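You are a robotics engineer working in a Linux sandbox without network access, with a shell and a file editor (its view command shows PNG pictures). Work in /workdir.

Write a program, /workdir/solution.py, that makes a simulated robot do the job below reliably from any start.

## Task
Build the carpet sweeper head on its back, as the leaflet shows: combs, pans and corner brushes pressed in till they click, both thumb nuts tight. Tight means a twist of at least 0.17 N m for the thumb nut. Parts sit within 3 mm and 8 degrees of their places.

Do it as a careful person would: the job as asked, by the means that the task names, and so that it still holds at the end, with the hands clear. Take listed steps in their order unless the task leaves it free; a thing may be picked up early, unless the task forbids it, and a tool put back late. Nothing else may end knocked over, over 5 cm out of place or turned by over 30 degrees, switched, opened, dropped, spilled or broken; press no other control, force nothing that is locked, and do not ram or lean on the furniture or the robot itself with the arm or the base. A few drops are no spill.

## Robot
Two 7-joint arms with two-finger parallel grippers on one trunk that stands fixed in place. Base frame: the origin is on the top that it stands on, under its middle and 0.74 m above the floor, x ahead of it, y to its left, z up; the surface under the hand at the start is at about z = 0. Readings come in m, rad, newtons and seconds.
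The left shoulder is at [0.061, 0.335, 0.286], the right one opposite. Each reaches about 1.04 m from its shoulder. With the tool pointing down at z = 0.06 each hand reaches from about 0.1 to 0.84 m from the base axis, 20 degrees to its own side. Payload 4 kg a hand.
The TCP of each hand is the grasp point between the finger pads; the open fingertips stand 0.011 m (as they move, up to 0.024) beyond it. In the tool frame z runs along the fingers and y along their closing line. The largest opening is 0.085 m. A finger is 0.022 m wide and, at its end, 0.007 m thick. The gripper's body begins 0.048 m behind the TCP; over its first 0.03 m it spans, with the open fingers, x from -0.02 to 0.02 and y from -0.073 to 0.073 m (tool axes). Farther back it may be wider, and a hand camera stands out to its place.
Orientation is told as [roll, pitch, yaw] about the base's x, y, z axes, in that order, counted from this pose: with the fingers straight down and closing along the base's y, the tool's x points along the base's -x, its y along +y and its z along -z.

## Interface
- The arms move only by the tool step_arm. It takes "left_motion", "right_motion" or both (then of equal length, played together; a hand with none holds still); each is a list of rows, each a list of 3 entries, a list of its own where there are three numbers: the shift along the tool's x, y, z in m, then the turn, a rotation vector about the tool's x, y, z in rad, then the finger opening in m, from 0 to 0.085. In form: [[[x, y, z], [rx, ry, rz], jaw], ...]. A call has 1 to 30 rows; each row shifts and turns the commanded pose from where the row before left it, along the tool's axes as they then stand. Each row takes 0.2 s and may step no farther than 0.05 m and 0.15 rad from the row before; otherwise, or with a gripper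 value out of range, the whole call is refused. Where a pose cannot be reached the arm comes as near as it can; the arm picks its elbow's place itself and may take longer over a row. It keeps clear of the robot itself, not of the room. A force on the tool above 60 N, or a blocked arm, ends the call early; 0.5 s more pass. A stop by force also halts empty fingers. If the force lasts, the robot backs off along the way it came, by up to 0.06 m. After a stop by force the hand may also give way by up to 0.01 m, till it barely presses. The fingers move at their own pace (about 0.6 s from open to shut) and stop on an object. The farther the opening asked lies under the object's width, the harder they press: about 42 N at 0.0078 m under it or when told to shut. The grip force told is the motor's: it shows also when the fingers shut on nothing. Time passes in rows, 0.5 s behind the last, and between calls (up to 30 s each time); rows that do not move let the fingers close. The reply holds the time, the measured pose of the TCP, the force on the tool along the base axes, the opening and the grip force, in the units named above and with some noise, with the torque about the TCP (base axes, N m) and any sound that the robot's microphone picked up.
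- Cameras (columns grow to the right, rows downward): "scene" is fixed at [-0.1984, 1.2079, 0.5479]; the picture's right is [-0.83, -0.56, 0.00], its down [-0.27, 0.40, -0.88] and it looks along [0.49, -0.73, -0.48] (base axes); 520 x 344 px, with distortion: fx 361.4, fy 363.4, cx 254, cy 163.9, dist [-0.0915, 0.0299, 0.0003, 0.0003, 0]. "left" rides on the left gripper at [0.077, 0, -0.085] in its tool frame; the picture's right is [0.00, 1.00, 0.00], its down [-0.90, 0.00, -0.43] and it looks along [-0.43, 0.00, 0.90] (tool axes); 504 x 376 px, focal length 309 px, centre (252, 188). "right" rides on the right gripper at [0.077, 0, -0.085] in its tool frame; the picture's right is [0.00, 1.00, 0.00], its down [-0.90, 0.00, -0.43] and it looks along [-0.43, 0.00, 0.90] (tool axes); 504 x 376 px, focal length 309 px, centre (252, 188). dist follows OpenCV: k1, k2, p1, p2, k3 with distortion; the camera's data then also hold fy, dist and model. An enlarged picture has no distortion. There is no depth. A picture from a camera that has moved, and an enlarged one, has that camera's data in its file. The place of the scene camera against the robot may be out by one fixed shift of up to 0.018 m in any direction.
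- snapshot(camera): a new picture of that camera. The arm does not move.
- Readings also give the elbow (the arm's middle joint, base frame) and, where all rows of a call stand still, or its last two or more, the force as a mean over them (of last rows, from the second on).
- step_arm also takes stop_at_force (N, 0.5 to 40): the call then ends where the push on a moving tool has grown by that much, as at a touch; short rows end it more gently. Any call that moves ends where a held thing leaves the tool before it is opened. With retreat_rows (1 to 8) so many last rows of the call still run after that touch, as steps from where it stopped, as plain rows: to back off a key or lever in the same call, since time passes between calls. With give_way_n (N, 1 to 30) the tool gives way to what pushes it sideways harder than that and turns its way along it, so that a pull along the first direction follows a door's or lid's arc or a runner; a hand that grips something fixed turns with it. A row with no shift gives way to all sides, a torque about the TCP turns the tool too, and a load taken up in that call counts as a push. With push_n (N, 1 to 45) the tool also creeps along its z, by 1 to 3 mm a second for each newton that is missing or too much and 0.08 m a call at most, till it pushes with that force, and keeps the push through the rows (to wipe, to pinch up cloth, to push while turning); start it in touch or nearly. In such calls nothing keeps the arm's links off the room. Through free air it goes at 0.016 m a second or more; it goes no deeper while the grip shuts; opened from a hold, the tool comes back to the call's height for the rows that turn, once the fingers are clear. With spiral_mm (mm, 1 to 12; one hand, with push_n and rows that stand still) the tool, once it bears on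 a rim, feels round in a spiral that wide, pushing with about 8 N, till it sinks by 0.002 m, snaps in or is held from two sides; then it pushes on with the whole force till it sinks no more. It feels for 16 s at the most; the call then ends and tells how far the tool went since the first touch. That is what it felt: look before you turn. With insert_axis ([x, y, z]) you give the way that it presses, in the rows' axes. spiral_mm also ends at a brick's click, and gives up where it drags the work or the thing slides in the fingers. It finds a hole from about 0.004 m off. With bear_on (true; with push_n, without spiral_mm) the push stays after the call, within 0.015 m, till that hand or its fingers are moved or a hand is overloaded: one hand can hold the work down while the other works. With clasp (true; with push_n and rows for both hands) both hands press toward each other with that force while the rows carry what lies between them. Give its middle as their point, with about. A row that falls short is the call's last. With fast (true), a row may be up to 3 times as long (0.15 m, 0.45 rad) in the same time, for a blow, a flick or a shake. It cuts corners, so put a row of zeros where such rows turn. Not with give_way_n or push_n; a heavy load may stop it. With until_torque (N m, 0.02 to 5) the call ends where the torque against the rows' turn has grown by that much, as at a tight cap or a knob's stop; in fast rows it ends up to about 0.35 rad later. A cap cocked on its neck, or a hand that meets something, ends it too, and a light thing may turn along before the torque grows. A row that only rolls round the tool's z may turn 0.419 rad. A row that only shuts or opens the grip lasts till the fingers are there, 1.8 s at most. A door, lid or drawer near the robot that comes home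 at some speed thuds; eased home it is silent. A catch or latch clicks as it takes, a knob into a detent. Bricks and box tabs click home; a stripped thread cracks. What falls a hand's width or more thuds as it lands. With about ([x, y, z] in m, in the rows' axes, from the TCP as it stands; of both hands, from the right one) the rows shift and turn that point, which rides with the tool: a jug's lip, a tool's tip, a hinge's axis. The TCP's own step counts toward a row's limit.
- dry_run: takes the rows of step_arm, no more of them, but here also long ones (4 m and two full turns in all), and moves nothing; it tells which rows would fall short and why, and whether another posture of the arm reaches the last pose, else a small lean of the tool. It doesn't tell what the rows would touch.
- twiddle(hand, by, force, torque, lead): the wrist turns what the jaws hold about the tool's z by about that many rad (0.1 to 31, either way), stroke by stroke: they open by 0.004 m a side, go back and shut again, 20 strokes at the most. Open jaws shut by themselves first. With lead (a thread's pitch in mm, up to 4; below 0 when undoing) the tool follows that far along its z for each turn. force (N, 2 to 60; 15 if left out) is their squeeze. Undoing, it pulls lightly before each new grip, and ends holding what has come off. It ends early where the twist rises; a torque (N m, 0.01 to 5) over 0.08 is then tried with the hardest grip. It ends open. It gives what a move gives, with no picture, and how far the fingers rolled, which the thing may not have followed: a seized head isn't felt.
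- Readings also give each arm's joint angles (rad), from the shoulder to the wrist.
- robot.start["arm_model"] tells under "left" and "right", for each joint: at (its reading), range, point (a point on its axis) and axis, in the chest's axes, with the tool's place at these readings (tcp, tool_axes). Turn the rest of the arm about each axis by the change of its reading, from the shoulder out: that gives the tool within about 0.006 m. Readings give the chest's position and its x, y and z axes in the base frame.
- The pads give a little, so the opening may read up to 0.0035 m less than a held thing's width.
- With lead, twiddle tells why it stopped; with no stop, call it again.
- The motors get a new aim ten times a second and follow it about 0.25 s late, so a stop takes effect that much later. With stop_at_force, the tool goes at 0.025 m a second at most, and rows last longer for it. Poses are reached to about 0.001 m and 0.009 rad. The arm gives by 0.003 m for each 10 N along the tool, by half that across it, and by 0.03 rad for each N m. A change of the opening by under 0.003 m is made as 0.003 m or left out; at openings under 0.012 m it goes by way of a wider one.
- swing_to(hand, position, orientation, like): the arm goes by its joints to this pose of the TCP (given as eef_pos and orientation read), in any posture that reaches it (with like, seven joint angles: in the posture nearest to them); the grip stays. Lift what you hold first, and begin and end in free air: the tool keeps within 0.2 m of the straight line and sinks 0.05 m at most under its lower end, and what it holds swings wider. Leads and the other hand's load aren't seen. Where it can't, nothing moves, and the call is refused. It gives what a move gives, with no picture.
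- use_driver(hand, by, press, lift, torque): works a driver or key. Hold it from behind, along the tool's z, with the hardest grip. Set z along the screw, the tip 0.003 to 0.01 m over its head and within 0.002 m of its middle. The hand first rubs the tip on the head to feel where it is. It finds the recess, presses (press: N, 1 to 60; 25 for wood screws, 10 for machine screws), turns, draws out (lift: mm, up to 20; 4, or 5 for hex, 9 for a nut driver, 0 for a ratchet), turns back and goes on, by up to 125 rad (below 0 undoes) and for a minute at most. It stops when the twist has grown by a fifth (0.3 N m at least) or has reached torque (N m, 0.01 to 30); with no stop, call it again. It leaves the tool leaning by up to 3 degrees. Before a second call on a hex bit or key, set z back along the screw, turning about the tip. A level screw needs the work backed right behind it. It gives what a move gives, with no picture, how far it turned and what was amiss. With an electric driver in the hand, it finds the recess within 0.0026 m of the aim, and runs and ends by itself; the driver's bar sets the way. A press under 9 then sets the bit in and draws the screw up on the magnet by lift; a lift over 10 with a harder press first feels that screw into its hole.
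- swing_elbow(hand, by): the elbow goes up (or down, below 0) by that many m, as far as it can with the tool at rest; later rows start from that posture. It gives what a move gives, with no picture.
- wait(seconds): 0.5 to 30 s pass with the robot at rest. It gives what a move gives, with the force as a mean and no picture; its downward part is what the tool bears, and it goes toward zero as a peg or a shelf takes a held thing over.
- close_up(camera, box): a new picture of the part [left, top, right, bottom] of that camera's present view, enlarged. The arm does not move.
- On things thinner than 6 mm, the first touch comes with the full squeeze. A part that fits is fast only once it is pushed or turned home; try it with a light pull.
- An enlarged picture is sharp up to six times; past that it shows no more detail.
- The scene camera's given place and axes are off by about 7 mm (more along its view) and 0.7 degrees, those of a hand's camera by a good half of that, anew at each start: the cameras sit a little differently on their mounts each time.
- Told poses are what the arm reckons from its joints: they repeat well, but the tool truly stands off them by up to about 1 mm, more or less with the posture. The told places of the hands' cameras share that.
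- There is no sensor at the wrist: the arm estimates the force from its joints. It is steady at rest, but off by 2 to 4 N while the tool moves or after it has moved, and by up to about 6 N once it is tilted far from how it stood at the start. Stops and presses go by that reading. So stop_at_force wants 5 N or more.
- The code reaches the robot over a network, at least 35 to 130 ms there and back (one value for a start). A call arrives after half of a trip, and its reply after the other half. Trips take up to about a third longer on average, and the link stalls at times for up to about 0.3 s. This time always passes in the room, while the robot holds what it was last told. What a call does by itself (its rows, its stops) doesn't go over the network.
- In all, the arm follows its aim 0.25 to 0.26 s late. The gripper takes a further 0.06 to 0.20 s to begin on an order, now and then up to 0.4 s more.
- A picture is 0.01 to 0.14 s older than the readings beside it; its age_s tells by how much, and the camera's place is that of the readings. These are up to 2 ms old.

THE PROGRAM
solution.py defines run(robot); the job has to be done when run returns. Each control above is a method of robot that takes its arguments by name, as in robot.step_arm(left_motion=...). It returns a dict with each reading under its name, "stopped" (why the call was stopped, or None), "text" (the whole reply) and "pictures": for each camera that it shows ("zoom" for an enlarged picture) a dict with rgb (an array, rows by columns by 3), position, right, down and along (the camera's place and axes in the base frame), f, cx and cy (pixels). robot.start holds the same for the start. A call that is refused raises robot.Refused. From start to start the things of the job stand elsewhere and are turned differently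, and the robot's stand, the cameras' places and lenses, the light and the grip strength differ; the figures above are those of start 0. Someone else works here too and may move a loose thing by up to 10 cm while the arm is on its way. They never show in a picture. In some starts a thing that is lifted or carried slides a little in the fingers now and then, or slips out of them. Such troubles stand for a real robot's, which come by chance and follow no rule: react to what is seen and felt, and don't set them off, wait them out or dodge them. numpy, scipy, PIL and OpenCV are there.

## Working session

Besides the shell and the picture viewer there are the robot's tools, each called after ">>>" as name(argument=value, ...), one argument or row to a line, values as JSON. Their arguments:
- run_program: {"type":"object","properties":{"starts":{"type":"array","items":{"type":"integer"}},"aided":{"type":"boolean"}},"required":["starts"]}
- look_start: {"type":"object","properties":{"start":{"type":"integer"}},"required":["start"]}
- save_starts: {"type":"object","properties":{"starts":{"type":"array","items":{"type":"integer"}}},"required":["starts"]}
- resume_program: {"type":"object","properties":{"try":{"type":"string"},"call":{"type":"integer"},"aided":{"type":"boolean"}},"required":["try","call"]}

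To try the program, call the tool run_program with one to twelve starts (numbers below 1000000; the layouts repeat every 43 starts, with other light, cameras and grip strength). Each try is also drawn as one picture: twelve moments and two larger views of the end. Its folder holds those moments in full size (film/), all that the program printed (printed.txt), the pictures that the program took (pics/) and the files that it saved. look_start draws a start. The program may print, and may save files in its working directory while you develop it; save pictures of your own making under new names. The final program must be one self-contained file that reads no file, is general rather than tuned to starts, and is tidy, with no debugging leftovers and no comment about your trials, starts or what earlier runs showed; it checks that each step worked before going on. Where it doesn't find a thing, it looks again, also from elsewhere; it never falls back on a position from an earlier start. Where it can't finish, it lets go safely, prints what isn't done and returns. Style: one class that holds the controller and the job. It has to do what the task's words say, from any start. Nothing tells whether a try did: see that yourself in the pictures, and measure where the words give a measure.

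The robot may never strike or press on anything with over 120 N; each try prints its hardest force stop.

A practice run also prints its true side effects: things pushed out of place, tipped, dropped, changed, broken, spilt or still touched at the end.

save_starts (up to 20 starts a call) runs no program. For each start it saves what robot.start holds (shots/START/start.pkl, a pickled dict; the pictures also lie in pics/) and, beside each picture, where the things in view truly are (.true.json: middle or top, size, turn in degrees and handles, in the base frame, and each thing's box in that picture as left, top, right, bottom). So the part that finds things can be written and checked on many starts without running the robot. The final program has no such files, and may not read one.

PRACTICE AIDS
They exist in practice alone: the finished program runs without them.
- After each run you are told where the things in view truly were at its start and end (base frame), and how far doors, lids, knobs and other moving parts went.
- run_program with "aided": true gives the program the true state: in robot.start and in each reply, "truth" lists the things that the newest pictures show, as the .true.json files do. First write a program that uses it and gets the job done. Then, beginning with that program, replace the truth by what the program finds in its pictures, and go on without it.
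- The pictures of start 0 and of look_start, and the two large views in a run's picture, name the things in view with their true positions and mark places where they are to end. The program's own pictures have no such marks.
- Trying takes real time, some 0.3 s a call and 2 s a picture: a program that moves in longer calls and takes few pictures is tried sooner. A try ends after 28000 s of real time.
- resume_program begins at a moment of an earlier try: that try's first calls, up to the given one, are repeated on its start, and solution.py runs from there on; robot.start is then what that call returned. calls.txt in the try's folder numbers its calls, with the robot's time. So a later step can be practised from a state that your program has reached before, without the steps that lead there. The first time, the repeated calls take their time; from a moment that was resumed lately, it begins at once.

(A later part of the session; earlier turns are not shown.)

```bash
cd /workdir; sed -n 1,380p src/6_builder.py
```

```text
class Trouble(Exception):
    """A step went wrong and may be tried again."""


class SweeperBuilder:
    """Drives both arms, keeps track of the things on the table, and does the job."""

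    def __init__(self, robot):
        self.robot, self.state, self.sounds = robot, robot.start, ""
        self.jaw = dict.fromkeys(HANDS, OPEN)
        self.mount = dict.fromkeys(HANDS, NOMINAL_MOUNT)
        self.held = dict.fromkeys(HANDS)
        self.things, self.overview, self.shunned = [new_thing("robot", np.eye(4))], [], []
        self.housing = self.home = None

    # ------------------------------------------------------------ moving

    def ask(self, control, **arguments):
        try:
            reply = getattr(self.robot, control)(**arguments)
        except self.robot.Refused as refusal:
            raise Trouble(f"{control} was refused: {refusal}") from None
        self.sounds += str(reply.get("heard", ""))
        return reply

    def call(self, control, **arguments):
        """Use a control that gives readings, and notice a part that has left the fingers. Gives why it stopped."""
        self.state = self.ask(control, **arguments)
        for hand, part in self.held.items():
            if part and self.jaw[hand] == 0 and self.opening(hand) < 0.4 * part.width:
                self.give_up_hold(hand, self.tool(hand) @ part.tool_part)
                self.lose(part, f"slipped out of the {hand} hand")
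        return self.state["stopped"]

    def tool(self, hand):
        turn = Rotation.from_euler("xyz", self.state[f"{hand}_orientation"]).as_rotvec()
        return pose(self.state[f"{hand}_eef_pos"], turn) @ READING_ZERO

    def opening(self, hand):
        return self.state[f"{hand}_opening"]

    def force(self, hand):
        return np.array(self.state.get(f"{hand}_mean force", self.state[f"{hand}_ft_force"]))

    def rows(self, hand, poses, pace=1.0):
        """Rows that lead the tool from where it stands through these poses."""
        rows, last = [], self.tool(hand)
        for goal in poses:
            step = inv(last) @ goal
            way, turn = step[:3, 3], turn_of(step)
            count = int(max(norm(way) / 0.049, norm(turn) / 0.147) / pace) + 1
            rows += [[(way @ pose(turn=turn * k / count)[:3, :3] / count).tolist(), (turn / count).tolist(), self.jaw[hand]]
                     for k in range(count)]
            last = goal
        return rows

    def move(self, hand, *poses, pace=1.0, rest=0, **options):
        """Go through the poses in straight lines, then rest some rows. Gives the reason if the move was stopped."""
        rows = self.rows(hand, poses, pace) + [[[0, 0, 0], [0, 0, 0], self.jaw[hand]]] * rest
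        for k in range(0, len(rows), 30):
            if self.call("step_arm", **{f"{hand}_motion": rows[k:k + 30]}, **options):
                return self.state["stopped"]
        return None

    def go(self, hand, *poses, **options):
        """A move through free air."""
        if self.move(hand, *poses, **options):
            raise Trouble(f"the {hand} hand was stopped on its way")

    def settle(self, hand, goal, within=0.0005):
        """Correct the small rest of a move until the tool reads as standing at the goal."""
        for gain in (1, 0.7, 0.7, 0.5, 0.5, 0.5):
            miss = inv(self.tool(hand)) @ goal
            if max(norm(miss[:2, 3]), abs(miss[2, 3]) / 3, 0.08 * norm(turn_of(miss))) < within:
                return
            self.go(hand, self.tool(hand) @ pose(gain * miss[:3, 3], gain * turn_of(miss)), pace=0.3, rest=1)
        if norm((inv(goal) @ self.tool(hand))[:3, 3]) > 0.003:
            raise Trouble(f"the {hand} hand fell short")

    def feel(self, hand, goal, pace=0.1):
        """Move gently towards the goal. Tells whether the hand met something."""
        return self.move(hand, goal, pace=pace, stop_at_force=8) is not None

    def bear(self, hand, push, unloaded):
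        """Shift the arm's aim so that it bears straight down with that force; unloaded is its reading in the air."""
        self.move(hand, pose((self.force(hand) - unloaded - (0, 0, push)) * GIVE) @ self.tool(hand), rest=3)

    def touch_down(self, hand, depth):
        """Lower the held part until it bears lightly, by that depth at most. Gives the force read before."""
        self.move(hand, rest=3)
        unloaded = self.force(hand)
        if self.feel(hand, shift(z=-depth) @ self.tool(hand), pace=0.04):
            self.bear(hand, 3, unloaded)
        return unloaded

    def set_jaw(self, hand, opening):
        self.jaw[hand] = float(min(opening, OPEN))
        self.move(hand, rest=2)

    def back_off(self, hand, way=0.045, pace=0.25):
        """Draw the hand back along its fingers."""
        self.go(hand, reachable(hand, self.tool(hand) @ shift(z=-way), 0), pace=pace, rest=1)

    def swept(self, hand):
        """Points on the hand and on what it holds, in the tool's frame."""
        part = self.held[hand]
        shape = gripper(round((part.width if part else self.jaw[hand]) / MM))
        return np.vstack([shape.fingers[::7], shape.links[::3], shape.body]
                         + ([apply(part.tool_part, SKINS[part.kind][::5])] if part else []))

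    def aloft(self, hand, tool):
        """That tool pose, raised until the hand and its load are at carrying height."""
        return reachable(hand, shift(z=max(0, CARRY_HEIGHT - apply(tool, self.swept(hand))[:, 2].min())) @ tool)

    def travel(self, hand, goal):
        """Go to a pose at carrying height or over it, on an arc about the shoulder that clears the things."""
        if not self.held[hand]:
            self.jaw[hand] = OPEN
        start = self.aloft(hand, self.tool(hand))
        a, b, points = to_polar(hand, start), to_polar(hand, goal), self.swept(hand)
        ends = min(clearance(apply(tool, points), self.placed()).min() for tool in (start, goal))
        count = int(max(norm((b - a) * (1, max(a[0], b[0]), 1, 0, 0, 0)) / 0.042, norm((b - a)[3:]) / 0.12)) + 1
        for rise, inward in DETOURS:
            path, steps = [start], np.linspace(0, 1, count + 1 + int(50 * max(rise, abs(inward))))
            for t in steps[1:-1]:
                polar, bulge = a + t * (b - a), min(1, 4 * t, 4 - 4 * t)
                polar[2] += bulge * (rise + max(a[2], b[2]) - polar[2])
                polar[0] -= bulge * inward
                path.append(self.aloft(hand, from_polar(hand, in_span(polar, 0.025 * bulge))))
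            if (all(clearance(apply(tool, points), self.placed()).min() > min(0.015, ends - 0.002) for tool in path)
                    and self.in_reach(hand, path + [goal])):
                return self.go(hand, *path, goal, rest=1)
        raise Trouble(f"the {hand} hand has no clear way")

    def in_reach(self, hand, path):
        some = path[:-1:1 + len(path) // 20] + path[-1:]
        return "fall short" not in self.ask("dry_run", **{f"{hand}_motion": self.rows(hand, some, pace=20)})["text"]

    def parked(self, hand):
        return gap(self.tool(hand), lookout(hand, BEARINGS[0])) < 0.03

    def park(self, hand):
        """Take a hand out of the other's way, high on its own side."""
        if not self.parked(hand):
            self.travel(hand, lookout(hand, BEARINGS[0]))

    def unfold(self):
        """Bring both arms from any posture to their parking places, elbows up."""
        for hand in HANDS:
            self.move(hand, shift(-0.03, 0, max(0, 0.38 - self.tool(hand)[2, 3])) @ self.tool(hand))
        for hand in sorted(HANDS, key=lambda hand: -SIDE[hand] * self.tool(hand)[1, 3]):
            goal = lookout(hand, BEARINGS[0])
            orientation = Rotation.from_matrix((goal @ inv(READING_ZERO))[:3, :3]).as_euler("xyz")
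            self.call("swing_to", hand=hand, position=goal[:3, 3].tolist(), orientation=orientation.tolist(),
                      like=[-SIDE[hand] * BEARINGS[0], 0.1, 0, 1.6, 0, 1.0, 0])

    def withdraw(self):
        """After trouble, draw the empty hands back from whatever they touch, and lift a held part clear."""
        for hand in sorted(HANDS, key=lambda hand: self.held[hand] is not None):
            if self.held[hand]:
                self.go(hand, self.aloft(hand, self.tool(hand)), pace=0.25)
            elif not self.parked(hand):
                if self.jaw[hand] == 0:
                    self.set_jaw(hand, max(NARROWEST, self.opening(hand) + 0.006))
                self.back_off(hand)

    # ------------------------------------------------------------ what is where

    def add(self, thing):
        self.things.append(thing)
        return thing

    def placed(self, but=None):
        """The things whose places are known."""
        return [thing for thing in self.things if thing is not but and not (thing.lost or thing.base and thing.base.lost)]

    def loose(self, kind):
        return [thing for thing in self.things if thing.kind == kind and not thing.seat]

    def vacant(self, seats):
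        return [seat for seat in seats if not any(thing.seat is seat for thing in self.things)]

    def relocate(self, thing, frame):
        """Note a thing's new place; what it bears goes along."""
        for rider in self.things:
            if rider.base is thing:
                rider.frame = frame @ inv(thing.frame) @ rider.frame
        thing.frame = frame

    def lose(self, thing, how="is not in its place"):
        thing.lost, thing.base, thing.seat = True, None, None
        thing.mistaken.append(thing.frame)
        raise Trouble(f"the {thing.kind} {how}")

    # ------------------------------------------------------------ seeing

    def look(self, hand):
        picture = self.ask("snapshot", camera=hand)["pictures"][hand]
        return make_view(picture, self.tool(hand), self.mount[hand], self.opening(hand))

    def look_from(self, hand, tool):
        self.park(OTHER[hand])
        self.travel(hand, tool)
        return self.look(hand)

    def blockers(self, view, thing):
        """What may hide a thing in a picture."""
        found = [view.hand] + bulks(other for other in self.placed(thing) if gap(other.frame, thing.frame) < 0.25)
        for hand, part in self.held.items():
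            if part and part is not thing:
                found.append((BULKS[part.kind], self.tool(hand) @ part.tool_part))
            if not self.parked(hand) and gap(self.tool(hand), view.tool) > 0:
                found.append((gripper(round(self.opening(hand) / MM)).shape, self.tool(hand)))
        return found

    def calibrate(self, hand, views):
        """Find how the camera sits on the hand from where the open fingers show in its pictures."""
        fingers = Record(**vars(views[0]))
        fingers.image, fingers.camera = np.mean([view.image for view in views], axis=0), NOMINAL_MOUNT
        error, _ = align(OPEN_PADS, np.eye(4), fingers, [0.004] * 3 + [0.007] * 3, about=NOMINAL_MOUNT, blockers=[])
        self.mount[hand] = inv(error) @ NOMINAL_MOUNT
        for view in views:
            view.camera = view.tool @ self.mount[hand]

    def survey(self):
        """Look over the whole table and find the kit. What isn't seen counts as lost, to be searched for."""
        self.things, self.overview = self.things[:1], []
        self.unfold()
        for hand in HANDS:
            views = [self.look_from(hand, lookout(hand, bearing)) for bearing in BEARINGS]
            self.calibrate(hand, views)
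            self.overview += views
        self.housing, = self.take_stock("housing", 1, shift(x=0.4), 1.2)
        if self.housing.lost:
            self.find_again(self.housing)
        self.home = self.housing.frame
        self.add(new_thing("leaflet", find_leaflet(self.overview, self.home)))
        for kind, count in STOCK.items():
            for thing in self.take_stock(kind, count, self.home, 0.5 if count == 1 else 0.75):
                for part, frame in contents(kind, thing.frame):
                    self.add(new_thing(part, frame, base=thing))

    def take_stock(self, kind, count, near, within):
        found = sightings(kind, self.overview, TILTS[kind] if kind == "comb" else [0], self.placed(), near, within)
        if kind == "rack":
            found.sort(key=lambda rack: -rack.quality - min(
                likeness(*wheel, self.overview) for wheel in contents(kind, rack.frame)))
        things = [new_thing(kind, sighting.frame) for sighting in found[:count]]
        things += [new_thing(kind, near, lost=True) for _ in range(count - len(things))]
        return [self.add(thing) for thing in things]

    def find_again(self, thing):
        """Search for a lost thing: first round its last place, then all over the table, asking less and less."""
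        point, candidates = thing.frame[:3, 3], []
        hands = sorted(HANDS, key=lambda hand: abs(norm(point[:2] - SHOULDER[hand][:2]) - 0.42))
        vantages = [(hand, eye_over(hand, point, 0.43)) for hand in hands]
        vantages += [(hand, lookout(hand, bearing, radius)) for radius in (0.43, 0.66) for hand in hands for bearing in BEARINGS]
        for count, (hand, tool) in enumerate(vantages):
            if clearance(apply(tool, self.swept(hand)), self.placed()).min() < 0.02:
                continue
            view = self.look_from(hand, tool)
            for sighting in sightings(thing.kind, [view], TILTS.get(thing.kind, [0]), self.placed(), thing.frame, 1.0):
                sighting.quality -= 0.2 * (gap(sighting.frame, thing.frame) + sum(
                    gap(sighting.frame, frame) < 0.01 for frame in thing.mistaken))
                candidates.append(sighting)
            best = max(candidates, key=lambda sighting: sighting.quality, default=None)
            if best and best.quality > 0.5 - 0.02 * count:
                thing.lost = False
                return self.relocate(thing, min(best.frame @ HALF_TURNS, key=lambda at: norm(turn_of(inv(at) @ thing.frame)))
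                                     if thing.kind in BASES else best.frame)
        raise Trouble(f"the {thing.kind} was not found")

    def track(self, view, thing):
        """Measure anew a thing that rests on the table, or on a base that has just been measured."""
        blockers = self.blockers(view, thing)
        if thing.base:
            frame, quality = fit_edges(thing.kind, thing.frame, view, ON_BASE, blockers, thing.frame)
        else:
            frame, quality = measure(thing.kind, thing.frame, view, 1, blockers)
            wider, better = measure(thing.kind, thing.frame, view, 4, blockers)
            if better > quality + 0.05:
                frame, quality = wider, better
        if quality < (0.3 if thing.kind == "brush" else 0.5):
            self.lose(thing)
        self.relocate(thing, frame)

    def check_hold(self, hand, view):
        """See whether the held part has slid in the fingers, and note where it now lies."""
        part = self.held[hand]
        expected, about = view.tool @ part.tool_part, plumb(view.tool)
        frame, share = fit_edges(part.kind, expected, view, SLID, [view.hand], about)
        if share < 0.85 * part.share:
            askew, better = fit_edges(part.kind, expected, view, ASKEW, [view.hand], about)
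            if better > share + 0.1:
                frame, share = askew, better
        if share < 0.55 * part.share:
            part.regrip = True
            raise Trouble(f"the {part.kind} is not seen as it was gripped")
        before, after = (project(view, apply(at, SHAPES[part.kind].filling)) for at in (expected, frame))
        if np.median(norm(after - before, axis=1)) > 1.2:
            part.tool_part = inv(view.tool) @ frame

    # ------------------------------------------------------------ handling parts

    def plan(self, part, seat):
        """How to take a part: so that it can go straight to its seat, or else in the easiest way."""
        kind, others, place = part.kind, self.placed(part), self.housing.frame @ seat.place
        plans = [best_grip(kind, [part.frame, place], others, self.shunned, ways=SEATING[kind])]
        for hand in HANDS if plans[0].cost > 8 else ():
            plans.append(best_grip(kind, [part.frame], others, self.shunned, [hand]))
            plans[-1].cost += 8 + min(5, best_grip(kind, [place], others, self.shunned, [OTHER[hand]], SEATING[kind]).cost)
        return min(plans, key=lambda plan: plan.cost)

    def fetch(self, seats):
        """Pick up the part that is easiest to bring to one of these seats."""
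        parts = self.loose(seats[0].kind)
        plans = [[self.plan(part, seat) for seat in seats] for part in parts]
        costs = np.array([[min(plan.cost, 99) for plan in row] for row in plans])
        i, j = min(zip(*linear_sum_assignment(costs)), key=lambda pair: costs[pair])
        if plans[i][j].cost == np.inf:
            self.lose(parts[i], "is out of reach")
        hand, parts[i].goal = plans[i][j].hand, seats[j]
        self.take(parts[i], plans[i][j])
        self.go(hand, shift(z=0.03) @ self.tool(hand), pace=0.2)

    def take(self, part, plan):
        """Come in on a resting part, looking at it twice on the way, and grip it."""
        hand, grip = plan.hand, plan.grip
        part_tool = inv(part.frame) @ plan.frames[0] @ grip.tool

        def locate(view):
            for thing in filter(None, (part.base, part)):
                self.track(view, thing)
            return part.frame @ part_tool

        self.shunned.append(part.frame @ part_tool)
        tool = locate(self.look_from(hand, reachable(hand, part.frame @ part_tool @ shift(z=-0.115))))
        if (crowding(tool, grip.width, grip.slack, self.placed(part), leeway=0.001) == np.inf
                or not self.in_reach(hand, [tool @ shift(z=-0.04), tool])):
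            raise Trouble(f"the {part.kind} can't be gripped that way")
        self.stand_off(hand, grip, tool)
        self.grip(hand, part, grip, locate(self.look(hand)))
        self.shunned.pop()

    def stand_off(self, hand, grip, tool):
        self.jaw[hand] = max(NARROWEST, grip.width + 2 * grip.slack)
        self.go(hand, tool @ shift(z=-0.04), pace=0.6, rest=2)

    def grip(self, hand, part, grip, tool):
        """Move in from the stand-off, shut the fingers on the part and measure how it lies between them."""
        self.settle(hand, tool @ shift(z=-0.04), 0.0008)
        if self.feel(hand, tool):
            raise Trouble(f"the fingers met something at the {part.kind}")
        self.settle(hand, tool)
        self.set_jaw(hand, 0)
        if abs(self.opening(hand) - grip.width) > min(0.004, 0.6 * grip.width):
            raise Trouble(f"the fingers did not shut on the {part.kind}")
        view = self.look(hand)
        miss = inv(view.tool) @ tool
        expected = view.tool @ pose(miss[:3, 3] * (1, 0, 1), turn_of(miss) * (0, 1, 0)) @ inv(tool) @ part.frame
        frame, share = fit_edges(part.kind, expected, view, GRIPPED, self.blockers(view, part), plumb(view.tool))
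        if share < 0.45:
            raise Trouble(f"the {part.kind} is not seen between the fingers")
        self.things, self.held[hand] = [thing for thing in self.things if thing is not part], part
        part.tool_part, part.width, part.slack = inv(view.tool) @ frame, grip.width, grip.slack
        part.share, part.regrip, part.base, part.mistaken = share, False, None, []

    def present_grip(self, hand):
        part = self.held[hand]
        return Record(tool=inv(part.tool_part), width=part.width, slack=part.slack)

    def give_up_hold(self, hand, frame):
        part, self.held[hand] = self.held[hand], None
        self.relocate(self.add(part), frame)

    def let_go(self, hand, frame):
        """Open the fingers a little and draw them back from the part, which rests at that pose."""
        part = self.held[hand]
        self.give_up_hold(hand, frame)
        self.set_jaw(hand, max(NARROWEST, part.width + 2 * part.slack))
```

```bash
cd /workdir; sed -n 381,900p src/6_builder.py
```

```text
        self.back_off(hand)

    def deliver(self, hand):
        """Take the held part to its seat or, if this grip can't, a stage nearer."""
        part, grip, things = self.held[hand], self.present_grip(hand), self.placed()
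        place = self.housing.frame @ part.goal.place
        self.park(OTHER[hand])
        if not part.regrip:
            if part.kind == "nut":
                frame, sweep = screwing_arc(hand, place, grip, things)
            else:
                frame, sweep = best_hold(hand, part.kind, place, grip, things, self.shunned)[1], 0
            if frame is not None:
                return self.insert(hand, frame, sweep)
        spot = None if part.kind == "wheel" else find_relay(hand, part.kind, grip, place, things, self.overview)
        return self.hand_over(hand, place) if spot is None else self.set_down(hand, spot)

    def set_down(self, hand, frame):
        goal = frame @ inv(self.held[hand].tool_part)
        self.travel(hand, self.aloft(hand, goal))
        if not self.feel(hand, shift(z=0.01) @ goal):
            self.settle(hand, shift(z=0.01) @ goal, 0.001)
            self.touch_down(hand, 0.014)
        self.let_go(hand, frame)

    def hand_over(self, giver, place):
        """Pass the held part to the other hand in the air, for a grip that can seat it or stand it upright."""
        taker, part, given = OTHER[giver], self.held[giver], self.present_grip(giver)
        ranked = sorted(GRIPS[part.kind], key=lambda grip: grip.cost + min(
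            best_hold(taker, part.kind, place, grip, self.placed())[0], 23 + 3 * grip.tool[2, 2]))
        for grip in ranked[:12]:
            meeting = find_meeting(giver, given, part.kind, grip, self.placed(), self.shunned)
            if meeting:
                break
        else:
            raise Trouble(f"the {part.kind} can't be passed to the other hand")
        self.shunned.append(meeting.taker)
        self.travel(giver, meeting.giver)
        self.travel(taker, meeting.taker @ shift(z=-0.11))
        view = self.look(taker)
        part.frame = self.tool(giver) @ part.tool_part
        part.frame, share = fit_edges(part.kind, part.frame, view, PASSED, self.blockers(view, part), self.tool(giver))
        if share < 0.45:
            raise Trouble(f"the {taker} hand does not see the {part.kind}")
        tool = part.frame @ given.tool @ inv(meeting.giver) @ meeting.taker
        self.stand_off(taker, grip, tool)
        self.grip(taker, part, grip, tool)
        self.held[giver] = None
        self.shunned.pop()
        self.set_jaw(giver, max(NARROWEST, given.width + 2 * given.slack))
        self.back_off(giver)
        self.back_off(giver, 0.06, pace=1)

    def make_room(self, seats):
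        """Drag the housing a little if that brings these seats within better reach. Tells whether it did."""
        housing = self.housing
        plan = find_room(housing, self.home, seats, self.placed(housing), self.shunned)
        if plan is None:
            return False
        self.take(housing, plan)
        try:
            self.go(plan.hand, plan.shift @ self.tool(plan.hand), pace=0.05, rest=2, stop_at_force=25)
        finally:
            if self.held[plan.hand]:
                self.let_go(plan.hand, upright(self.tool(plan.hand) @ housing.tool_part))
        self.track(self.look_from(plan.hand, eye_over(plan.hand, housing.frame[:3, 3], 0.4)), housing)
        return True

    # ------------------------------------------------------------ seating parts

    def take_aim(self, hand):
        """Measure the held part and the housing in one picture."""
        view = self.look(hand)
        self.check_hold(hand, view)
        self.track(view, self.housing)

    def insert(self, hand, frame, sweep):
        """Put the held part into its seat, where it is to have that pose. If it catches, try a little to each side."""
        part, place = self.held[hand], inv(self.housing.frame) @ frame
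        entry = ENTRIES[part.kind][0]

        def goal(height=0.0):
            return self.housing.frame @ shift(z=height) @ place @ inv(part.tool_part)

        self.shunned.append(goal())
        self.travel(hand, self.aloft(hand, goal(entry + 0.002)))
        self.take_aim(hand)
        if not self.in_reach(hand, [goal(entry), goal()]):
            raise Trouble(f"the {hand} hand does not reach the seat of the {part.kind}")
        self.sounds = ""
        for probe in PROBES:
            self.go(hand, goal(entry), pace=0.3, rest=1)
            self.settle(hand, goal(entry), 0.001)
            self.take_aim(hand)
            if self.lower(hand, pose(plumb(goal())[:3, :2] @ probe) @ goal(), sweep):
                break
        else:
            part.regrip = True
            raise Trouble(f"the {part.kind} does not go into its seat")
        self.shunned.pop()
        if part.kind == "nut":
            self.tighten(hand)
        part.base, part.seat = self.housing, part.goal
        self.let_go(hand, self.housing.frame @ part.seat.place)
        if part.kind in LAID_IN:
            self.confirm(hand, part)

    def lower(self, hand, seated, sweep):
        """Lower the held part towards the tool pose at which it is seated. Tells whether it went in."""
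        kind = self.held[hand].kind

        def height():
            return self.tool(hand)[2, 3] - seated[2, 3]

        for k, stage in enumerate(ENTRIES[kind]):
            if k and self.feel(hand, shift(z=stage) @ seated):
                return False
            self.settle(hand, shift(z=stage) @ seated)
        unloaded = self.touch_down(hand, height() + 0.005)
        if kind in LAID_IN:
            return abs(height()) < 0.0035
        if kind == "nut":
            return 0 < height() < 0.0105 and self.start_thread(hand, sweep, seated[2, 3] + 0.0072)
        return (height() < 0.0065 and self.press(hand, unloaded)) or self.clicked()

    def clicked(self):
        return "snap" in self.sounds or "click" in self.sounds

    def press(self, hand, unloaded):
        """Press harder and harder until the part clicks home. Tells whether it did."""
        for push in PUSHES:
            clicked = self.clicked()
            self.bear(hand, push, unloaded)
            if clicked:
                break
        self.bear(hand, 2, unloaded)
        return self.clicked()

    def start_thread(self, hand, sweep, highest):
        """Turn the nut under a light push without letting go. If it stays too high, turn it back and say so."""
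        tool_part = self.held[hand].tool_part
        sweep = min(sweep, self.state[f"{hand}_joint angles"][6] + WRIST_ROOM)
        arc = [self.tool(hand) @ tool_part @ spin(z=-angle) @ inv(tool_part) for angle in np.arange(0, max(sweep, 0.3), 0.14)]
        self.go(hand, *arc[1:], rest=2, push_n=4)
        if self.tool(hand)[2, 3] < highest:
            return True
        self.go(hand, *arc[::-1], rest=1)
        return False

    def tighten(self, hand):
        """Run the nut down until it bears the torque."""
        nut = self.held[hand]
        self.jaw[hand] = nut.width + 2 * nut.slack
        for _ in range(5):
            self.call("twiddle", hand=hand, by=31, force=15, torque=TIGHT, lead=PITCH_MM)
            if "torque asked" in self.state["text"]:
                return
            if "nothing" in self.state["text"]:
                break
        self.let_go(hand, self.housing.frame @ nut.goal.place)
        self.lose(nut, "did not come tight")

    def confirm(self, hand, part):
        """Look whether a part that was only laid in lies in its seat."""
        self.jaw[hand] = OPEN
        self.back_off(hand, 0.06, pace=1)
        view = self.look(hand)
        self.track(view, self.housing)
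        self.track(view, part)
        miss = inv(self.housing.frame @ part.seat.place) @ part.frame
        if norm(miss[:3, 3]) > 0.003 or norm(turn_of(miss)) > 0.12:
            part.seat = None
            raise Trouble(f"the {part.kind} does not lie in its seat")

    # ------------------------------------------------------------ the job

    def fill_a_seat(self, step):
        """Work on until one more seat of this step is filled."""
        seats = self.vacant(step)
        for _ in range(12):
            if len(self.vacant(step)) < max(len(seats), 1) or not seats:
                return
            needed = [self.housing] + [part.base or part for part in self.loose(seats[0].kind)]
            lost = [thing for thing in needed if thing.lost]
            holding = [hand for hand in HANDS if self.held[hand]]
            if lost:
                self.find_again(lost[0])
            elif holding:
                self.deliver(holding[0])
            elif not self.make_room(seats):
                self.fetch(seats)
        raise Trouble(f"the {seats[0].kind} gets no nearer to its seat")

    def clear_hand(self, hand):
        """Put down what a hand may still hold, and take the hand away."""
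        if self.held[hand]:
            self.feel(hand, shift(z=-self.tool(hand)[2, 3]) @ self.tool(hand))
            self.let_go(hand, self.tool(hand) @ self.held[hand].tool_part)
        self.park(hand)

    def persist(self, tries, action, *arguments):
        """Do something, and after each trouble withdraw and begin again. Tells whether it got done."""
        for count in range(tries):
            try:
                if count:
                    self.withdraw()
                if count % 5 == 4:
                    self.unfold()
                action(*arguments)
                return True
            except Trouble as trouble:
                print(f"Trouble: {trouble}.")
        return False

    def run(self):
        going = self.persist(3, self.survey)
        for step in LEAFLET:
            while going and self.vacant(step):
                going = self.persist(14, self.fill_a_seat, step)
        for hand in HANDS:
            self.persist(5, self.clear_hand, hand)
        undone = [f"{len(self.vacant(step))} x {step[0].kind}" for step in LEAFLET if self.vacant(step)]
        print(f"Not done: {', '.join(undone)}." if undone else "The sweeper head is built.")


def run(robot):
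    SweeperBuilder(robot).run()
```

```bash
cd /workdir; for f in dev/hook.py dev/lib.py dev/ed.py dev/resume.py dev/restore.py dev/brief.py dev/show.py dev/multi.py dev/crop.py dev/build.py dev/t_plan.py dev/t_find.py dev/t_q.py; do echo "#### $f"; cat $f; done; ls runs | tail -20; du -sh runs; df -h /workdir
```

```text
#### dev/hook.py


# ================= dev hook
import sys as _sys, pickle as _pk, time as _tm, traceback as _tb, io as _io
_log = open('log.txt', 'w'); _out = _sys.stdout; _print = print; _N = [0, 0]; _B = [None]
np.set_printoptions(precision=2, suppress=True, linewidth=220)
def _l(*a): _print(*a, file=_log, flush=True)
def print(*a, **k): _l('#', *a)
def _who():
    f = _sys._getframe(2); n = []
    while f and f.f_code.co_name not in ('run', '_run'): n.append(f.f_code.co_name); f = f.f_back
    return '/'.join([x for x in n[::-1] if x not in ('call', 'move', 'go', 'ask', 'persist', 'fill_a_seat', 'fetch', 'deliver', 'look', 'look_from', 'fit_edges', 'measure', '<genexpr>')][-3:])
class _Robot:
    def __init__(s, r): s._r = r; s.start = r.start; s.Refused = r.Refused
    def __getattr__(s, name):
        def f(**k):
            t0 = _tm.time(); r = getattr(s._r, name)(**k); _N[0] += 1
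            if 'time' in r and 'left_eef_pos' in r:
                h = k.get('hand') or ('left' if 'left_motion' in k else 'right')
                extra = [x for x in r['text'].split('\n') if not x.startswith(('left', 'right', 'chest', 'time', 'truth')) and x]
                known = ('eef_pos', 'orientation', 'ft_force', 'mean force', 'torque', 'opening', 'grip_force', 'joint angles', 'elbow', "z of")
                extra += [x for x in r['text'].split('\n') if x.startswith(('left', 'right')) and not x.split(':')[0].endswith(known)]
                _l(f"c{_N[0]} t{r['time']:.0f} {h[0]} {_who()} n{len(k.get(h + '_motion', []))}", np.round(np.array(r[h + '_eef_pos']) * 1e3, 1), 'F', r.get(h + '_mean force', r[h + '_ft_force']),
                   f"o{r[h + '_opening'] * 1e3:.1f} g{r[h + '_grip_force']:.0f}", ' | '.join(extra)[:330])
            elif name == 'dry_run' and 'fall short' in r['text']: _l(f'c{_N[0]} dry', _who(), r['text'][:260])
            s.truth = r.get('truth')
            return r
        return f
def _state(b):
    S = [s for step in LEAFLET for s in step]; T = b.things + [x for x in b.held.values() if x]; ix = lambda L, x: None if x is None else [i for i, y in enumerate(L) if y is x][0]
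    if b.housing is None or not any(t is b.housing for t in T): return None
    return dict(T=[dict(vars(t), base=ix(T, t.base), seat=ix(S, t.seat), goal=ix(S, getattr(t, 'goal', None))) for t in T], n=len(b.things), held={h: ix(T, x) for h, x in b.held.items()},
                jaw=dict(b.jaw), mount=dict(b.mount), home=b.home, housing=ix(T, b.housing))
_lower = SweeperBuilder.lower
def _lw(b, hand, seated, sweep):
    r = _lower(b, hand, seated, sweep); print('   lower', b.held[hand].kind, r, np.round((b.tool(hand) - seated)[:3, 3] * 1e3, 1)); return r
SweeperBuilder.lower = _lw
_mv = make_view
def make_view(picture, *a):
    v = _mv(picture, *a); v.rgb = picture['rgb']; _N[1] += 1; v.id = _N[1]; v.fits = []; b = _B[0]; _flush()
    v.meta = dict(who=_who(), call=_N[0], args=a, f=picture['f'], cx=picture['cx'], cy=picture['cy'], truth=getattr(b.robot, 'truth', None),
                  things=[(t.kind, t.frame.copy()) for t in b.things], held={h: x and dict(kind=x.kind, tool_part=x.tool_part, width=x.width) for h, x in b.held.items()},
                  state=_state(b))
    _B[1:] = [v]; _l(f'c{_N[0]} view {v.id}', v.meta['who']); return v
def _flush():
    for v in _B[1:]:
        cv2.imwrite(f'v{v.id:03}.png', v.rgb[:, :, ::-1]); _pk.dump((v.meta, v.fits), open(f'v{v.id:03}.pkl', 'wb'))
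_al = align
def align(shape, frame, view, spread, about=None, blockers=None, mask=None):
    f, q = _al(shape, frame, view, spread, about, blockers, mask); w = _who()
    if 'fit_blob' not in w and 'sightings' not in w:
        kind = ([k for k, s in SHAPES.items() if s is shape] + ['?'])[0]; A = pose(frame[:3, 3]) if about is None else about; d = inv(A) @ f @ inv(frame) @ A
        _l(f"   fit {kind}{'' if mask is None or kind == 'brush' else ' mask'} q{q:.2f}", np.round(d[:3, 3] * 1e3, 1), np.round(np.degrees(turn_of(d)), 1))
        if (mask is None or kind == 'brush') and kind != '?': view.fits.append((kind, f, q, edge_model(shape, f, view, f, [view.hand] if blockers is None else blockers, False)[0].astype(np.float32)))
    return f, q
def run(robot):
    b = _B[0] = SweeperBuilder(_Robot(robot)); t0 = _tm.time()
    try:
        if '_dev' in globals(): _dev(b)
        else: b.run()
    except Exception: _l(_tb.format_exc()); _print(_tb.format_exc()[-400:])
    _flush(); _l('END', round(_tm.time() - t0), 'cpu', round(_tm.process_time()))
    _print(''.join([x for x in open('log.txt') if x.startswith('#') and not x.startswith('#   ')][-6:])[-420:], 'real', round(_tm.time() - t0))
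#### dev/lib.py
import glob,pickle,time,sys,os
for _f in sorted(glob.glob('/workdir/src/[0-9]*.py')): exec(compile(open(_f).read(),_f,'exec')) if _f[13]<'6' else None
np.set_printoptions(precision=2,suppress=True,linewidth=200)
def oldview(f,mount=NOMINAL_MOUNT):
    p,tr=pickle.load(open(f,'rb')); T=np.eye(4); T[:3,3],T[:3,:3]=p['tool']
    v=make_view(p,T,mount,0.085); v.truth=tr; v.rgb=p['rgb']; return v
def draw(im,view,shape,T,col=(0,255,255),k=1,blockers=None):
    px=edge_model(shape,T,view,T,[view.hand] if blockers is None else blockers,False)[0]
    for q in np.round((px+.5)*k-.5).astype(int): im[q[1],q[0]]=col
def canvas(view,k=1): return cv2.resize(np.ascontiguousarray(view.rgb[:,:,::-1]),None,fx=k,fy=k,interpolation=cv2.INTER_CUBIC)
def mont(ims,cols,out='/workdir/v/a.png'):
    ims=list(ims)
    while len(ims)%cols: ims.append(ims[0]*0)
    cv2.imwrite(out,np.vstack([np.hstack(ims[i:i+cols]) for i in range(0,len(ims),cols)]))
def calview(s,h,i):
    v=oldview(f'/workdir/runs/007_start{s}/s_{h}{i}.pkl'); T0=v.tool; v.camera=NOMINAL_MOUNT
    T,q=align(OPEN_PADS,np.eye(4),v,[.004]*3+[.007]*3,about=NOMINAL_MOUNT,blockers=[]); v.camera=T0@inv(T)@NOMINAL_MOUNT; return v
def rundir(s): return sorted(glob.glob(f'/workdir/runs/*_start{s}'))[-1] if '_' not in str(s) else f'/workdir/runs/{s}'
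def load(s,i):
    d=rundir(s); m,fits=pickle.load(open(f'{d}/v{i:03}.pkl','rb')); rgb=cv2.imread(f'{d}/v{i:03}.png')[:,:,::-1]
    v=make_view(dict(rgb=rgb,f=m['f'],cx=m['cx'],cy=m['cy']),*m['args']); v.rgb=rgb; v.meta=m; v.fits=fits
    v.things=[Record(kind=k,frame=f) for k,f in m['things']]; v.held={h:x and Record(**x) for h,x in m['held'].items()}; return v
def state(s,i):
    """things, held, housing, overview, views of a run at view i"""
    v=load(s,i); st=v.meta['state']; S=[x for step in LEAFLET for x in step]; T=[Record(**t) for t in st['T']]; g=lambda L,i: None if i is None else L[i]
    for t in T: t.base,t.seat,t.goal=g(T,t.base),g(S,t.seat),g(S,t.goal)
    ov=[load(s,k) for k in range(1,9)]
    for k,o in enumerate(ov): o.camera=o.tool@st['mount']['left' if k<4 else 'right']
    return Record(view=v,things=T[:st['n']],held={h:g(T,i) for h,i in st['held'].items()},housing=T[st['housing']],home=st['home'],overview=ov,mount=st['mount'])
#### dev/ed.py
def sub(f,*pairs):
    import glob
    f=glob.glob(f'/workdir/src/{f}_*.py')[0] if isinstance(f,int) else f
    s=open(f).read()
    for a,b in zip(pairs[::2],pairs[1::2]):
        if isinstance(a,tuple):
            i=s.index(a[0]); j=s.index(a[1],i) if a[1] else len(s); s=s[:i]+b+s[j:]
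        else:
            assert a in s,a; s=s.replace(a,b)
    open(f,'w').write(s)
#### dev/resume.py
"""resume.py RUN VIEW [script.py] : build solution.py that restores the builder's state of that view and runs _exp(b) (or goes on with the job)."""
import sys,pickle,base64,subprocess,glob,cv2
sys.path.insert(0,'/workdir/dev'); from lib import rundir
d=rundir(sys.argv[1]); i=int(sys.argv[2]); L=lambda k:pickle.load(open(f'{d}/v{k:03}.pkl','rb'))[0]
m=L(i); st=m['state']; st['overview']=[]
for k in range(1,9):
    o=L(k); st['overview'].append((cv2.imencode('.jpg',cv2.imread(f'{d}/v{k:03}.png')[:,:,::-1],[1,90])[1].tobytes(),(o['args'][0],st['mount']['left' if k<5 else 'right'],o['args'][2]),o['f'],o['cx'],o['cy']))
open('/tmp/_res.py','w').write(f"import base64\n_S=_pk.loads(base64.b64decode({base64.b64encode(pickle.dumps(st))!r}))\n"+open('/workdir/dev/restore.py').read()+(open(sys.argv[3]).read() if len(sys.argv)>3 else ''))
subprocess.run(['python3','/workdir/dev/build.py','/tmp/_res.py']); print('try',d,'call',m['call'])
#### dev/restore.py
def _dev(b):
    S=[s for step in LEAFLET for s in step]; T=[Record(**t) for t in _S['T']]; g=lambda L,i: None if i is None else L[i]
    for t in T: t.base,t.seat,t.goal=g(T,t.base),g(S,t.seat),g(S,t.goal)
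    b.things=T[:_S['n']]; b.held={h:g(T,i) for h,i in _S['held'].items()}; b.jaw=_S['jaw']; b.mount=_S['mount']; b.home=_S['home']; b.housing=T[_S['housing']]
    for png,a,f,cx,cy in _S['overview']:
        b.overview.append(_mv(dict(rgb=cv2.imdecode(np.frombuffer(png,'u1'),1),f=f,cx=cx,cy=cy),*a))
    b.call('wait',seconds=0.5)
    if '_exp' in globals(): _exp(b)
    else: b.survey=lambda:None; b.run()
#### dev/brief.py
import sys,re,glob
d=sorted(glob.glob(f'/workdir/runs/*_start{sys.argv[1]}'))[-1] if '_' not in sys.argv[1] else '/workdir/runs/'+sys.argv[1]
a=int(sys.argv[2]) if len(sys.argv)>2 else 0; b=int(sys.argv[3]) if len(sys.argv)>3 else 10**6; c=0
for l in open(d+'/log.txt'):
    m=re.match(r'c(\d+)',l); c=int(m[1]) if m else c
    if not a<=c<=b: continue
    l=l.rstrip().replace("the force on the tool changed by as much as was asked; the commanded pose now lies on the row's line, as far along as the tool got","TOUCH").replace('stopped in row','row').replace(' (left hand)','').replace(' (right hand)','').replace('; the commanded pose is now the measured one','')
    l=re.sub(r' +',' ',l)
    if len(sys.argv)>4 and not re.search(sys.argv[4],l): continue
    print(l[:400] if m or l[:1]=='#' else f'  {l[:200]}')
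#### dev/show.py
import sys,pickle,cv2,numpy as np,glob
# show.py run cols scale ids...
d=glob.glob(f'/workdir/runs/*{sys.argv[1]}')[-1] if not sys.argv[1][0].isdigit() or '_' in sys.argv[1] else sorted(glob.glob(f'/workdir/runs/*_start{sys.argv[1]}'))[-1]
cols=int(sys.argv[2]);k=float(sys.argv[3]);ims=[]
for a in sys.argv[4:]:
  r=a.rstrip('r').split('-')
  for i in range(int(r[0]),int(r[-1])+1):
    im=cv2.resize(cv2.imread(f'{d}/v{i:03}.png'),None,fx=k,fy=k,interpolation=cv2.INTER_CUBIC if k>1 else cv2.INTER_AREA); m,fits=pickle.load(open(f'{d}/v{i:03}.pkl','rb'))
    if not a.endswith('r'):
      for kind,f,q,px in fits:
        for p in np.round((px+.5)*k-.5).astype(int): im[p[1],p[0]]=(255,255,0) if kind in('housing','rack','cradle') else (255,0,255) if kind in('comb','nut') else (0,255,255)
    cv2.putText(im,f"{i} {m['who']} "+' '.join(f'{x[0]}{x[2]:.2f}' for x in fits),(2,10),0,.4,(255,255,255),1); ims.append(im)
while len(ims)%cols: ims.append(ims[0]*0)
cv2.imwrite('/workdir/v/a.png',np.vstack([np.hstack(ims[i:i+cols]) for i in range(0,len(ims),cols)]))
#### dev/multi.py
import sys,subprocess,cv2,numpy as np
# multi.py cols scale run:id ...
ims=[]
for a in sys.argv[3:]:
    r,i=a.split(':'); subprocess.run(['python3','/workdir/dev/show.py',r,'1',sys.argv[2],i]); ims.append(cv2.imread('/workdir/v/a.png'))
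c=int(sys.argv[1])
while len(ims)%c: ims.append(ims[0]*0)
cv2.imwrite('/workdir/v/a.png',np.vstack([np.hstack(ims[i:i+c]) for i in range(0,len(ims),c)]))
#### dev/crop.py
import sys; sys.path.insert(0,'/workdir/dev')
from lib import *
# crop.py start kind halfwidth scale cols ids
s,kind,h,k,cols=sys.argv[1],sys.argv[2],int(sys.argv[3]),float(sys.argv[4]),int(sys.argv[5]); ims=[]
for a in sys.argv[6:]:
  r=a.rstrip('r').split('-')
  for i in range(int(r[0]),int(r[-1])+1):
    v=load(s,i); f=[x for x in v.fits if x[0]==kind]
    c=project(v,f[-1][1][:3,3]) if f else np.array([252,188]); x0=int(np.clip(c[0]-h,0,504-2*h)); y0=int(np.clip(c[1]-h,0,376-2*h))
    im=cv2.resize(np.clip((v.rgb[y0:y0+2*h,x0:x0+2*h,::-1]/255.)**.7*290,0,255).astype('u1'),None,fx=k,fy=k,interpolation=cv2.INTER_CUBIC)
    if not a.endswith('r'):
      for kd,F,q,px in v.fits:
        for p in np.round((px-[x0,y0]+.5)*k-.5).astype(int):
            if (p>=0).all() and (p<len(im)-1).all(): im[p[1]:p[1]+2,p[0]:p[0]+2]=(255,255,0) if kd!=kind else (255,0,255)
    cv2.putText(im,f"{i} {v.meta['who'][:12]}",(2,12),0,.45,(255,255,255),1); ims.append(im)
mont(ims,cols)
#### dev/build.py
import glob,sys
s=''.join(open(f).read().rstrip('\n')+'\n\n\n' for f in sorted(glob.glob('/workdir/src/[0-9]*.py'))).rstrip('\n')+'\n'
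if 'final' not in sys.argv:
    s+=open('/workdir/dev/hook.py').read()
    for f in sys.argv[1:]: s+='\n'+open(f).read()
compile(s,'solution.py','exec'); open('/workdir/solution.py','w').write(s); print(len(s.splitlines()),'lines')
#### dev/t_plan.py
exec(open('/workdir/dev/layouts.py').read())
print({k:len(v) for k,v in GRIPS.items()})
for s in map(int,sys.argv[1:]):
    T=[new_thing(t.kind,t.frame) for t in layout(s)]; H=[t for t in T if t.kind=='housing']
    if not H: print(s,'no housing'); continue
    H=H[0]; home=H.frame; out=[]; t0=time.time()
    T.append(new_thing('leaflet',shift(*home[:2,3])@shift(x=.31)))
    for step in LEAFLET:
        k=step[0].kind; parts=[t for t in T if t.kind==k]; o=k+':'
        r=find_room(H,home,step,[t for t in T if t is not H],[])
        if r:
            o+=f'[shift {r.shift[:2,3]*1e3} {r.hand[0]} w{r.grip.width*1e3:.0f} c{r.cost:.1f}]'
            for t in T:
                if t is H or t.base is H: t.frame=r.shift@t.frame
        for seat in step:
            p=parts.pop() if parts else None
            T=[t for t in T if t is not p]; F=H.frame@seat.place
            b=p and best_grip(k,[p.frame,F],T,ways=SEATING[k])
            if b and b.cost<np.inf: o+=b.hand[0]+(f'{b.cost:.0f}' if b.cost>3 else '')
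            else:
                a=p and best_grip(k,[p.frame],T); b=best_grip(k,[F],T,ways=SEATING[k])
                n=lambda b: b.hand[0]+(f'{b.cost:.0f}' if b.cost>3 else '') if b.cost<np.inf else 'XXX'
                if p is None and b.cost<3: o+='-'
                else: o+='('+('?' if p is None else n(a))+('~' if p and p.frame[2,2]<.5 else '>')+n(b)+')'
            if k=='nut' and b.cost<np.inf: o+=f"/{screwing_arc(b.hand,F,b.grip,T)[1]:.1f} "
            T.append(new_thing(k,F,H))
        out.append(o)
    print(s,home[:2,3],' '.join(out),f'{time.time()-t0:.0f}s',flush=True)
#### dev/t_find.py
exec(open('/workdir/dev/lib.py').read())
NAME={'housing':'sweeper housing','comb':'brush comb','pan':'dust pan','guard':'wheel guard','nut':'thumb nut','brush':'corner brush','rack':'sweeper wheel','cradle':'brush roller'}
for s in sys.argv[1:]:
    views=[calview(s,h,i) for h in HANDS for i in range(4)]
    tr={(t['name'],tuple(t['centre'])):t for v in views for t in v.truth}
    for f in glob.glob(f'/workdir/shots/{s}/pics/*.true.json'):
        import json
        tr.update({(t['name'],tuple(t['centre'])):t for t in json.load(open(f))['things']})
    t0=time.time(); [colour_mask(v,'red') for v in views]; print('start',s,'masks',round(time.time()-t0,2))
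    allf=[]; known=[Record(kind='robot',frame=np.eye(4))]
    for kind in ['housing','cradle','pan','comb','rack','guard','nut','brush']:
        t0=time.time(); F=sightings(kind,views,TILTS[kind] if kind=='comb' else (0,),known,None if kind=='housing' else H,dict(rack=.45,cradle=.5).get(kind,.75))
        if kind=='housing': H=F[0].frame; known.append(Record(kind='leaflet',frame=find_leaflet(views,H)[0]))
        known+=F[:dict(housing=1,rack=1,cradle=1,brush=4).get(kind,2)]
        T=np.array([t['centre'] for t in tr.values() if t['name']==NAME[kind]]).reshape(-1,3)
        if kind in('rack','cradle'): T=T.mean(0)[None]
        out=[]
        for f in F:
            c=apply(f.frame,(BULKS[kind].low+BULKS[kind].high)/2); e=norm(T[:,:2]-c[:2],axis=1).min()*1e3 if len(T) else -1
            out.append(f"{f.quality:.2f}{'L' if f.frame[2,2]<.5 else ''}/{e:.0f}")
        print(f' {kind} n={len(T)} {time.time()-t0:.1f}s',' '.join(out)); allf+=F
    t0=time.time(); L,q=find_leaflet(views,H); print(' leaflet',L[:2,3]-H[:2,3],turn_of(L)[2].round(2),round(q,2),round(time.time()-t0,1))
    ims=[]
    for v in views:
        im=canvas(v)
        for f in allf: draw(im,v,SHAPES[f.kind],f.frame)
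        P=project(v,apply(L,np.array([(-.097+.55*u,a,.835*u) for a,u in((-.21,0),(.21,0),(.21,.31),(-.21,.31))])))
        cv2.polylines(im,[np.clip(P,-3000,3000).astype(np.int32)],True,(0,255,0)); ims.append(im)
    mont(ims,4,f'/workdir/v/f{s}.png')
#### dev/t_q.py
exec(open('/workdir/dev/lib.py').read())
from collections import defaultdict
R=defaultdict(list); rng=np.random.default_rng(0)
for s in sys.argv[1:]:
    d=rundir(s); n=len(glob.glob(d+'/v*.pkl'))
    for i in range(9,n+1):
        m,fits=pickle.load(open(f'{d}/v{i:03}.pkl','rb'))
        if not m['who'].startswith('pick') or not fits: continue
        v=load(s,i); k,F=fits[0][:2]; t=min([t for t in v.things if t.kind==k],key=lambda t:gap(t.frame,F))
        bl=[v.hand]+bulks([o for o in v.things if o is not t and gap(o.frame,F)<.25])
        def q(F):
            G,o=align(BULKS[k],F,v,ON_TABLE,blockers=bl,mask=colour_mask(v,COLOURS[k])); G,e=fit_edges(k,G,v,np.multiply(ON_TABLE,.5),bl); return o,e,likeness(k,G,[v]),gap(G,fits[0][1])
        R[k,'true'].append(q(t.frame)[:3])
        for r in (.02,.04,.07):
            a=rng.uniform(0,7); x=q(shift(r*np.cos(a),r*np.sin(a))@t.frame@spin(z=rng.normal()*.1))
            if x[3]>.004: R[k,'false'].append(x[:3])
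for k,x in sorted(R.items()):
    x=np.array(x); m=x[:,:2].mean(1); print(k,len(x),'outline',np.percentile(x[:,0],[0,50,100]),'edges',np.percentile(x[:,1],[0,50,100]),'like',np.percentile(x[:,2],[0,50,100]),'mean',np.percentile(m,[0,10,90,100]))
009_start16
010_start1
010_start16
010_start20
010_start35
011_start1
011_start16
011_start2
011_start20
011_start4
011_start5
012_start1
013_start1
014_start4
015_start1
015_start2
015_start35
015_start38
015_start5
015_start7
1.1G	runs
Filesystem      Size  Used Avail Use% Mounted on
/dev/vda        252G  2.7G   79G   4% /
```

```bash
cd /workdir; for s in 1 2 5 7 35 38; do echo "== $s"; awk '/^c[0-9]/{c=$1} /view [0-9]/{v=$3} /^# Trouble/{print c,"v" v,$0}' runs/015_start$s/log.txt | head -14; done; ls runs/015_start1 | head -20
```

```text
== 1
c85 v16 # Trouble: the comb is not seen between the fingers.
c194 v33 # Trouble: the housing is not in its place.
c210 v36 # Trouble: the housing is not in its place.
c246 v44 # Trouble: the housing is not in its place.
c325 v62 # Trouble: the housing is not in its place.
c329 v62 # Trouble: swing_to was refused: it found no way there; nothing moved.
c408 v80 # Trouble: the housing was not found.
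c488 v98 # Trouble: the housing was not found.
c568 v116 # Trouble: the housing was not found.
c648 v134 # Trouble: the housing was not found.
c652 v134 # Trouble: swing_to was refused: it found no way there; nothing moved.
c732 v152 # Trouble: the housing was not found.
c812 v170 # Trouble: the housing was not found.
c892 v188 # Trouble: the housing was not found.
== 2
c504 v87 # Trouble: the nut can't be passed to the other hand.
c505 v87 # Trouble: the nut can't be passed to the other hand.
c506 v87 # Trouble: the nut can't be passed to the other hand.
c507 v87 # Trouble: the nut can't be passed to the other hand.
c511 v87 # Trouble: swing_to was refused: it found no way there; nothing moved.
c512 v87 # Trouble: the nut can't be passed to the other hand.
c513 v87 # Trouble: the nut can't be passed to the other hand.
c514 v87 # Trouble: the nut can't be passed to the other hand.
c515 v87 # Trouble: the nut can't be passed to the other hand.
c519 v87 # Trouble: swing_to was refused: it found no way there; nothing moved.
c520 v87 # Trouble: the nut can't be passed to the other hand.
c521 v87 # Trouble: the nut can't be passed to the other hand.
c522 v87 # Trouble: the nut can't be passed to the other hand.
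c523 v87 # Trouble: the nut can't be passed to the other hand.
== 5
c582 v103 # Trouble: the brush is not seen between the fingers.
== 7
c73 v16 # Trouble: the comb is not seen between the fingers.
c88 v19 # Trouble: the comb is not seen between the fingers.
c456 v81 # Trouble: the guard slipped out of the left hand.
c538 v98 # Trouble: the nut is not in its place.
c694 v122 # Trouble: the brush is out of reach.
c748 v131 # Trouble: the brush is out of reach.
c763 v134 # Trouble: the brush is out of reach.
c766 v135 # Trouble: the brush is out of reach.
c770 v136 # Trouble: the brush is out of reach.
c778 v137 # Trouble: the brush is out of reach.
c782 v138 # Trouble: the brush is out of reach.
c786 v139 # Trouble: the brush is out of reach.
c790 v140 # Trouble: the brush is out of reach.
c794 v141 # Trouble: the brush is out of reach.
== 35
c153 v28 # Trouble: the housing is not in its place.
c172 v32 # Trouble: the housing is not in its place.
c270 v51 # Trouble: the wheel is not seen between the fingers.
c447 v78 # Trouble: the roller slipped out of the left hand.
c497 v90 # Trouble: the roller is not in its place.
c552 v104 # Trouble: the roller is not in its place.
c583 v111 # Trouble: the roller is out of reach.
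c641 v124 # Trouble: the roller is not in its place.
c687 v135 # Trouble: the roller is not in its place.
c726 v145 # Trouble: the roller is not in its place.
c775 v157 # Trouble: the roller is not in its place.
c824 v169 # Trouble: the roller is not in its place.
c911 v188 # Trouble: the roller is not in its place.
c973 v202 # Trouble: the roller is out of reach.
== 38
c147 v28 # Trouble: the housing is not in its place.
c166 v32 # Trouble: the housing is not in its place.
c203 v41 # Trouble: the housing is not in its place.
c278 v60 # Trouble: the housing is not in its place.
c352 v78 # Trouble: the housing was not found.
c377 v82 # Trouble: the pan slipped out of the left hand.
c448 v100 # Trouble: the housing was not found.
c521 v118 # Trouble: the housing was not found.
c594 v136 # Trouble: the housing was not found.
c668 v154 # Trouble: the housing was not found.
c741 v172 # Trouble: the housing was not found.
c814 v190 # Trouble: the housing was not found.
c887 v208 # Trouble: the housing was not found.
c960 v226 # Trouble: the housing was not found.
calls.txt
film
film.png
log.txt
pics
printed.txt
solution.py
v001.pkl
v001.png
v002.pkl
v002.png
v003.pkl
v003.png
v004.pkl
v004.png
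v005.pkl
v005.png
v006.pkl
v006.png
v007.pkl
```

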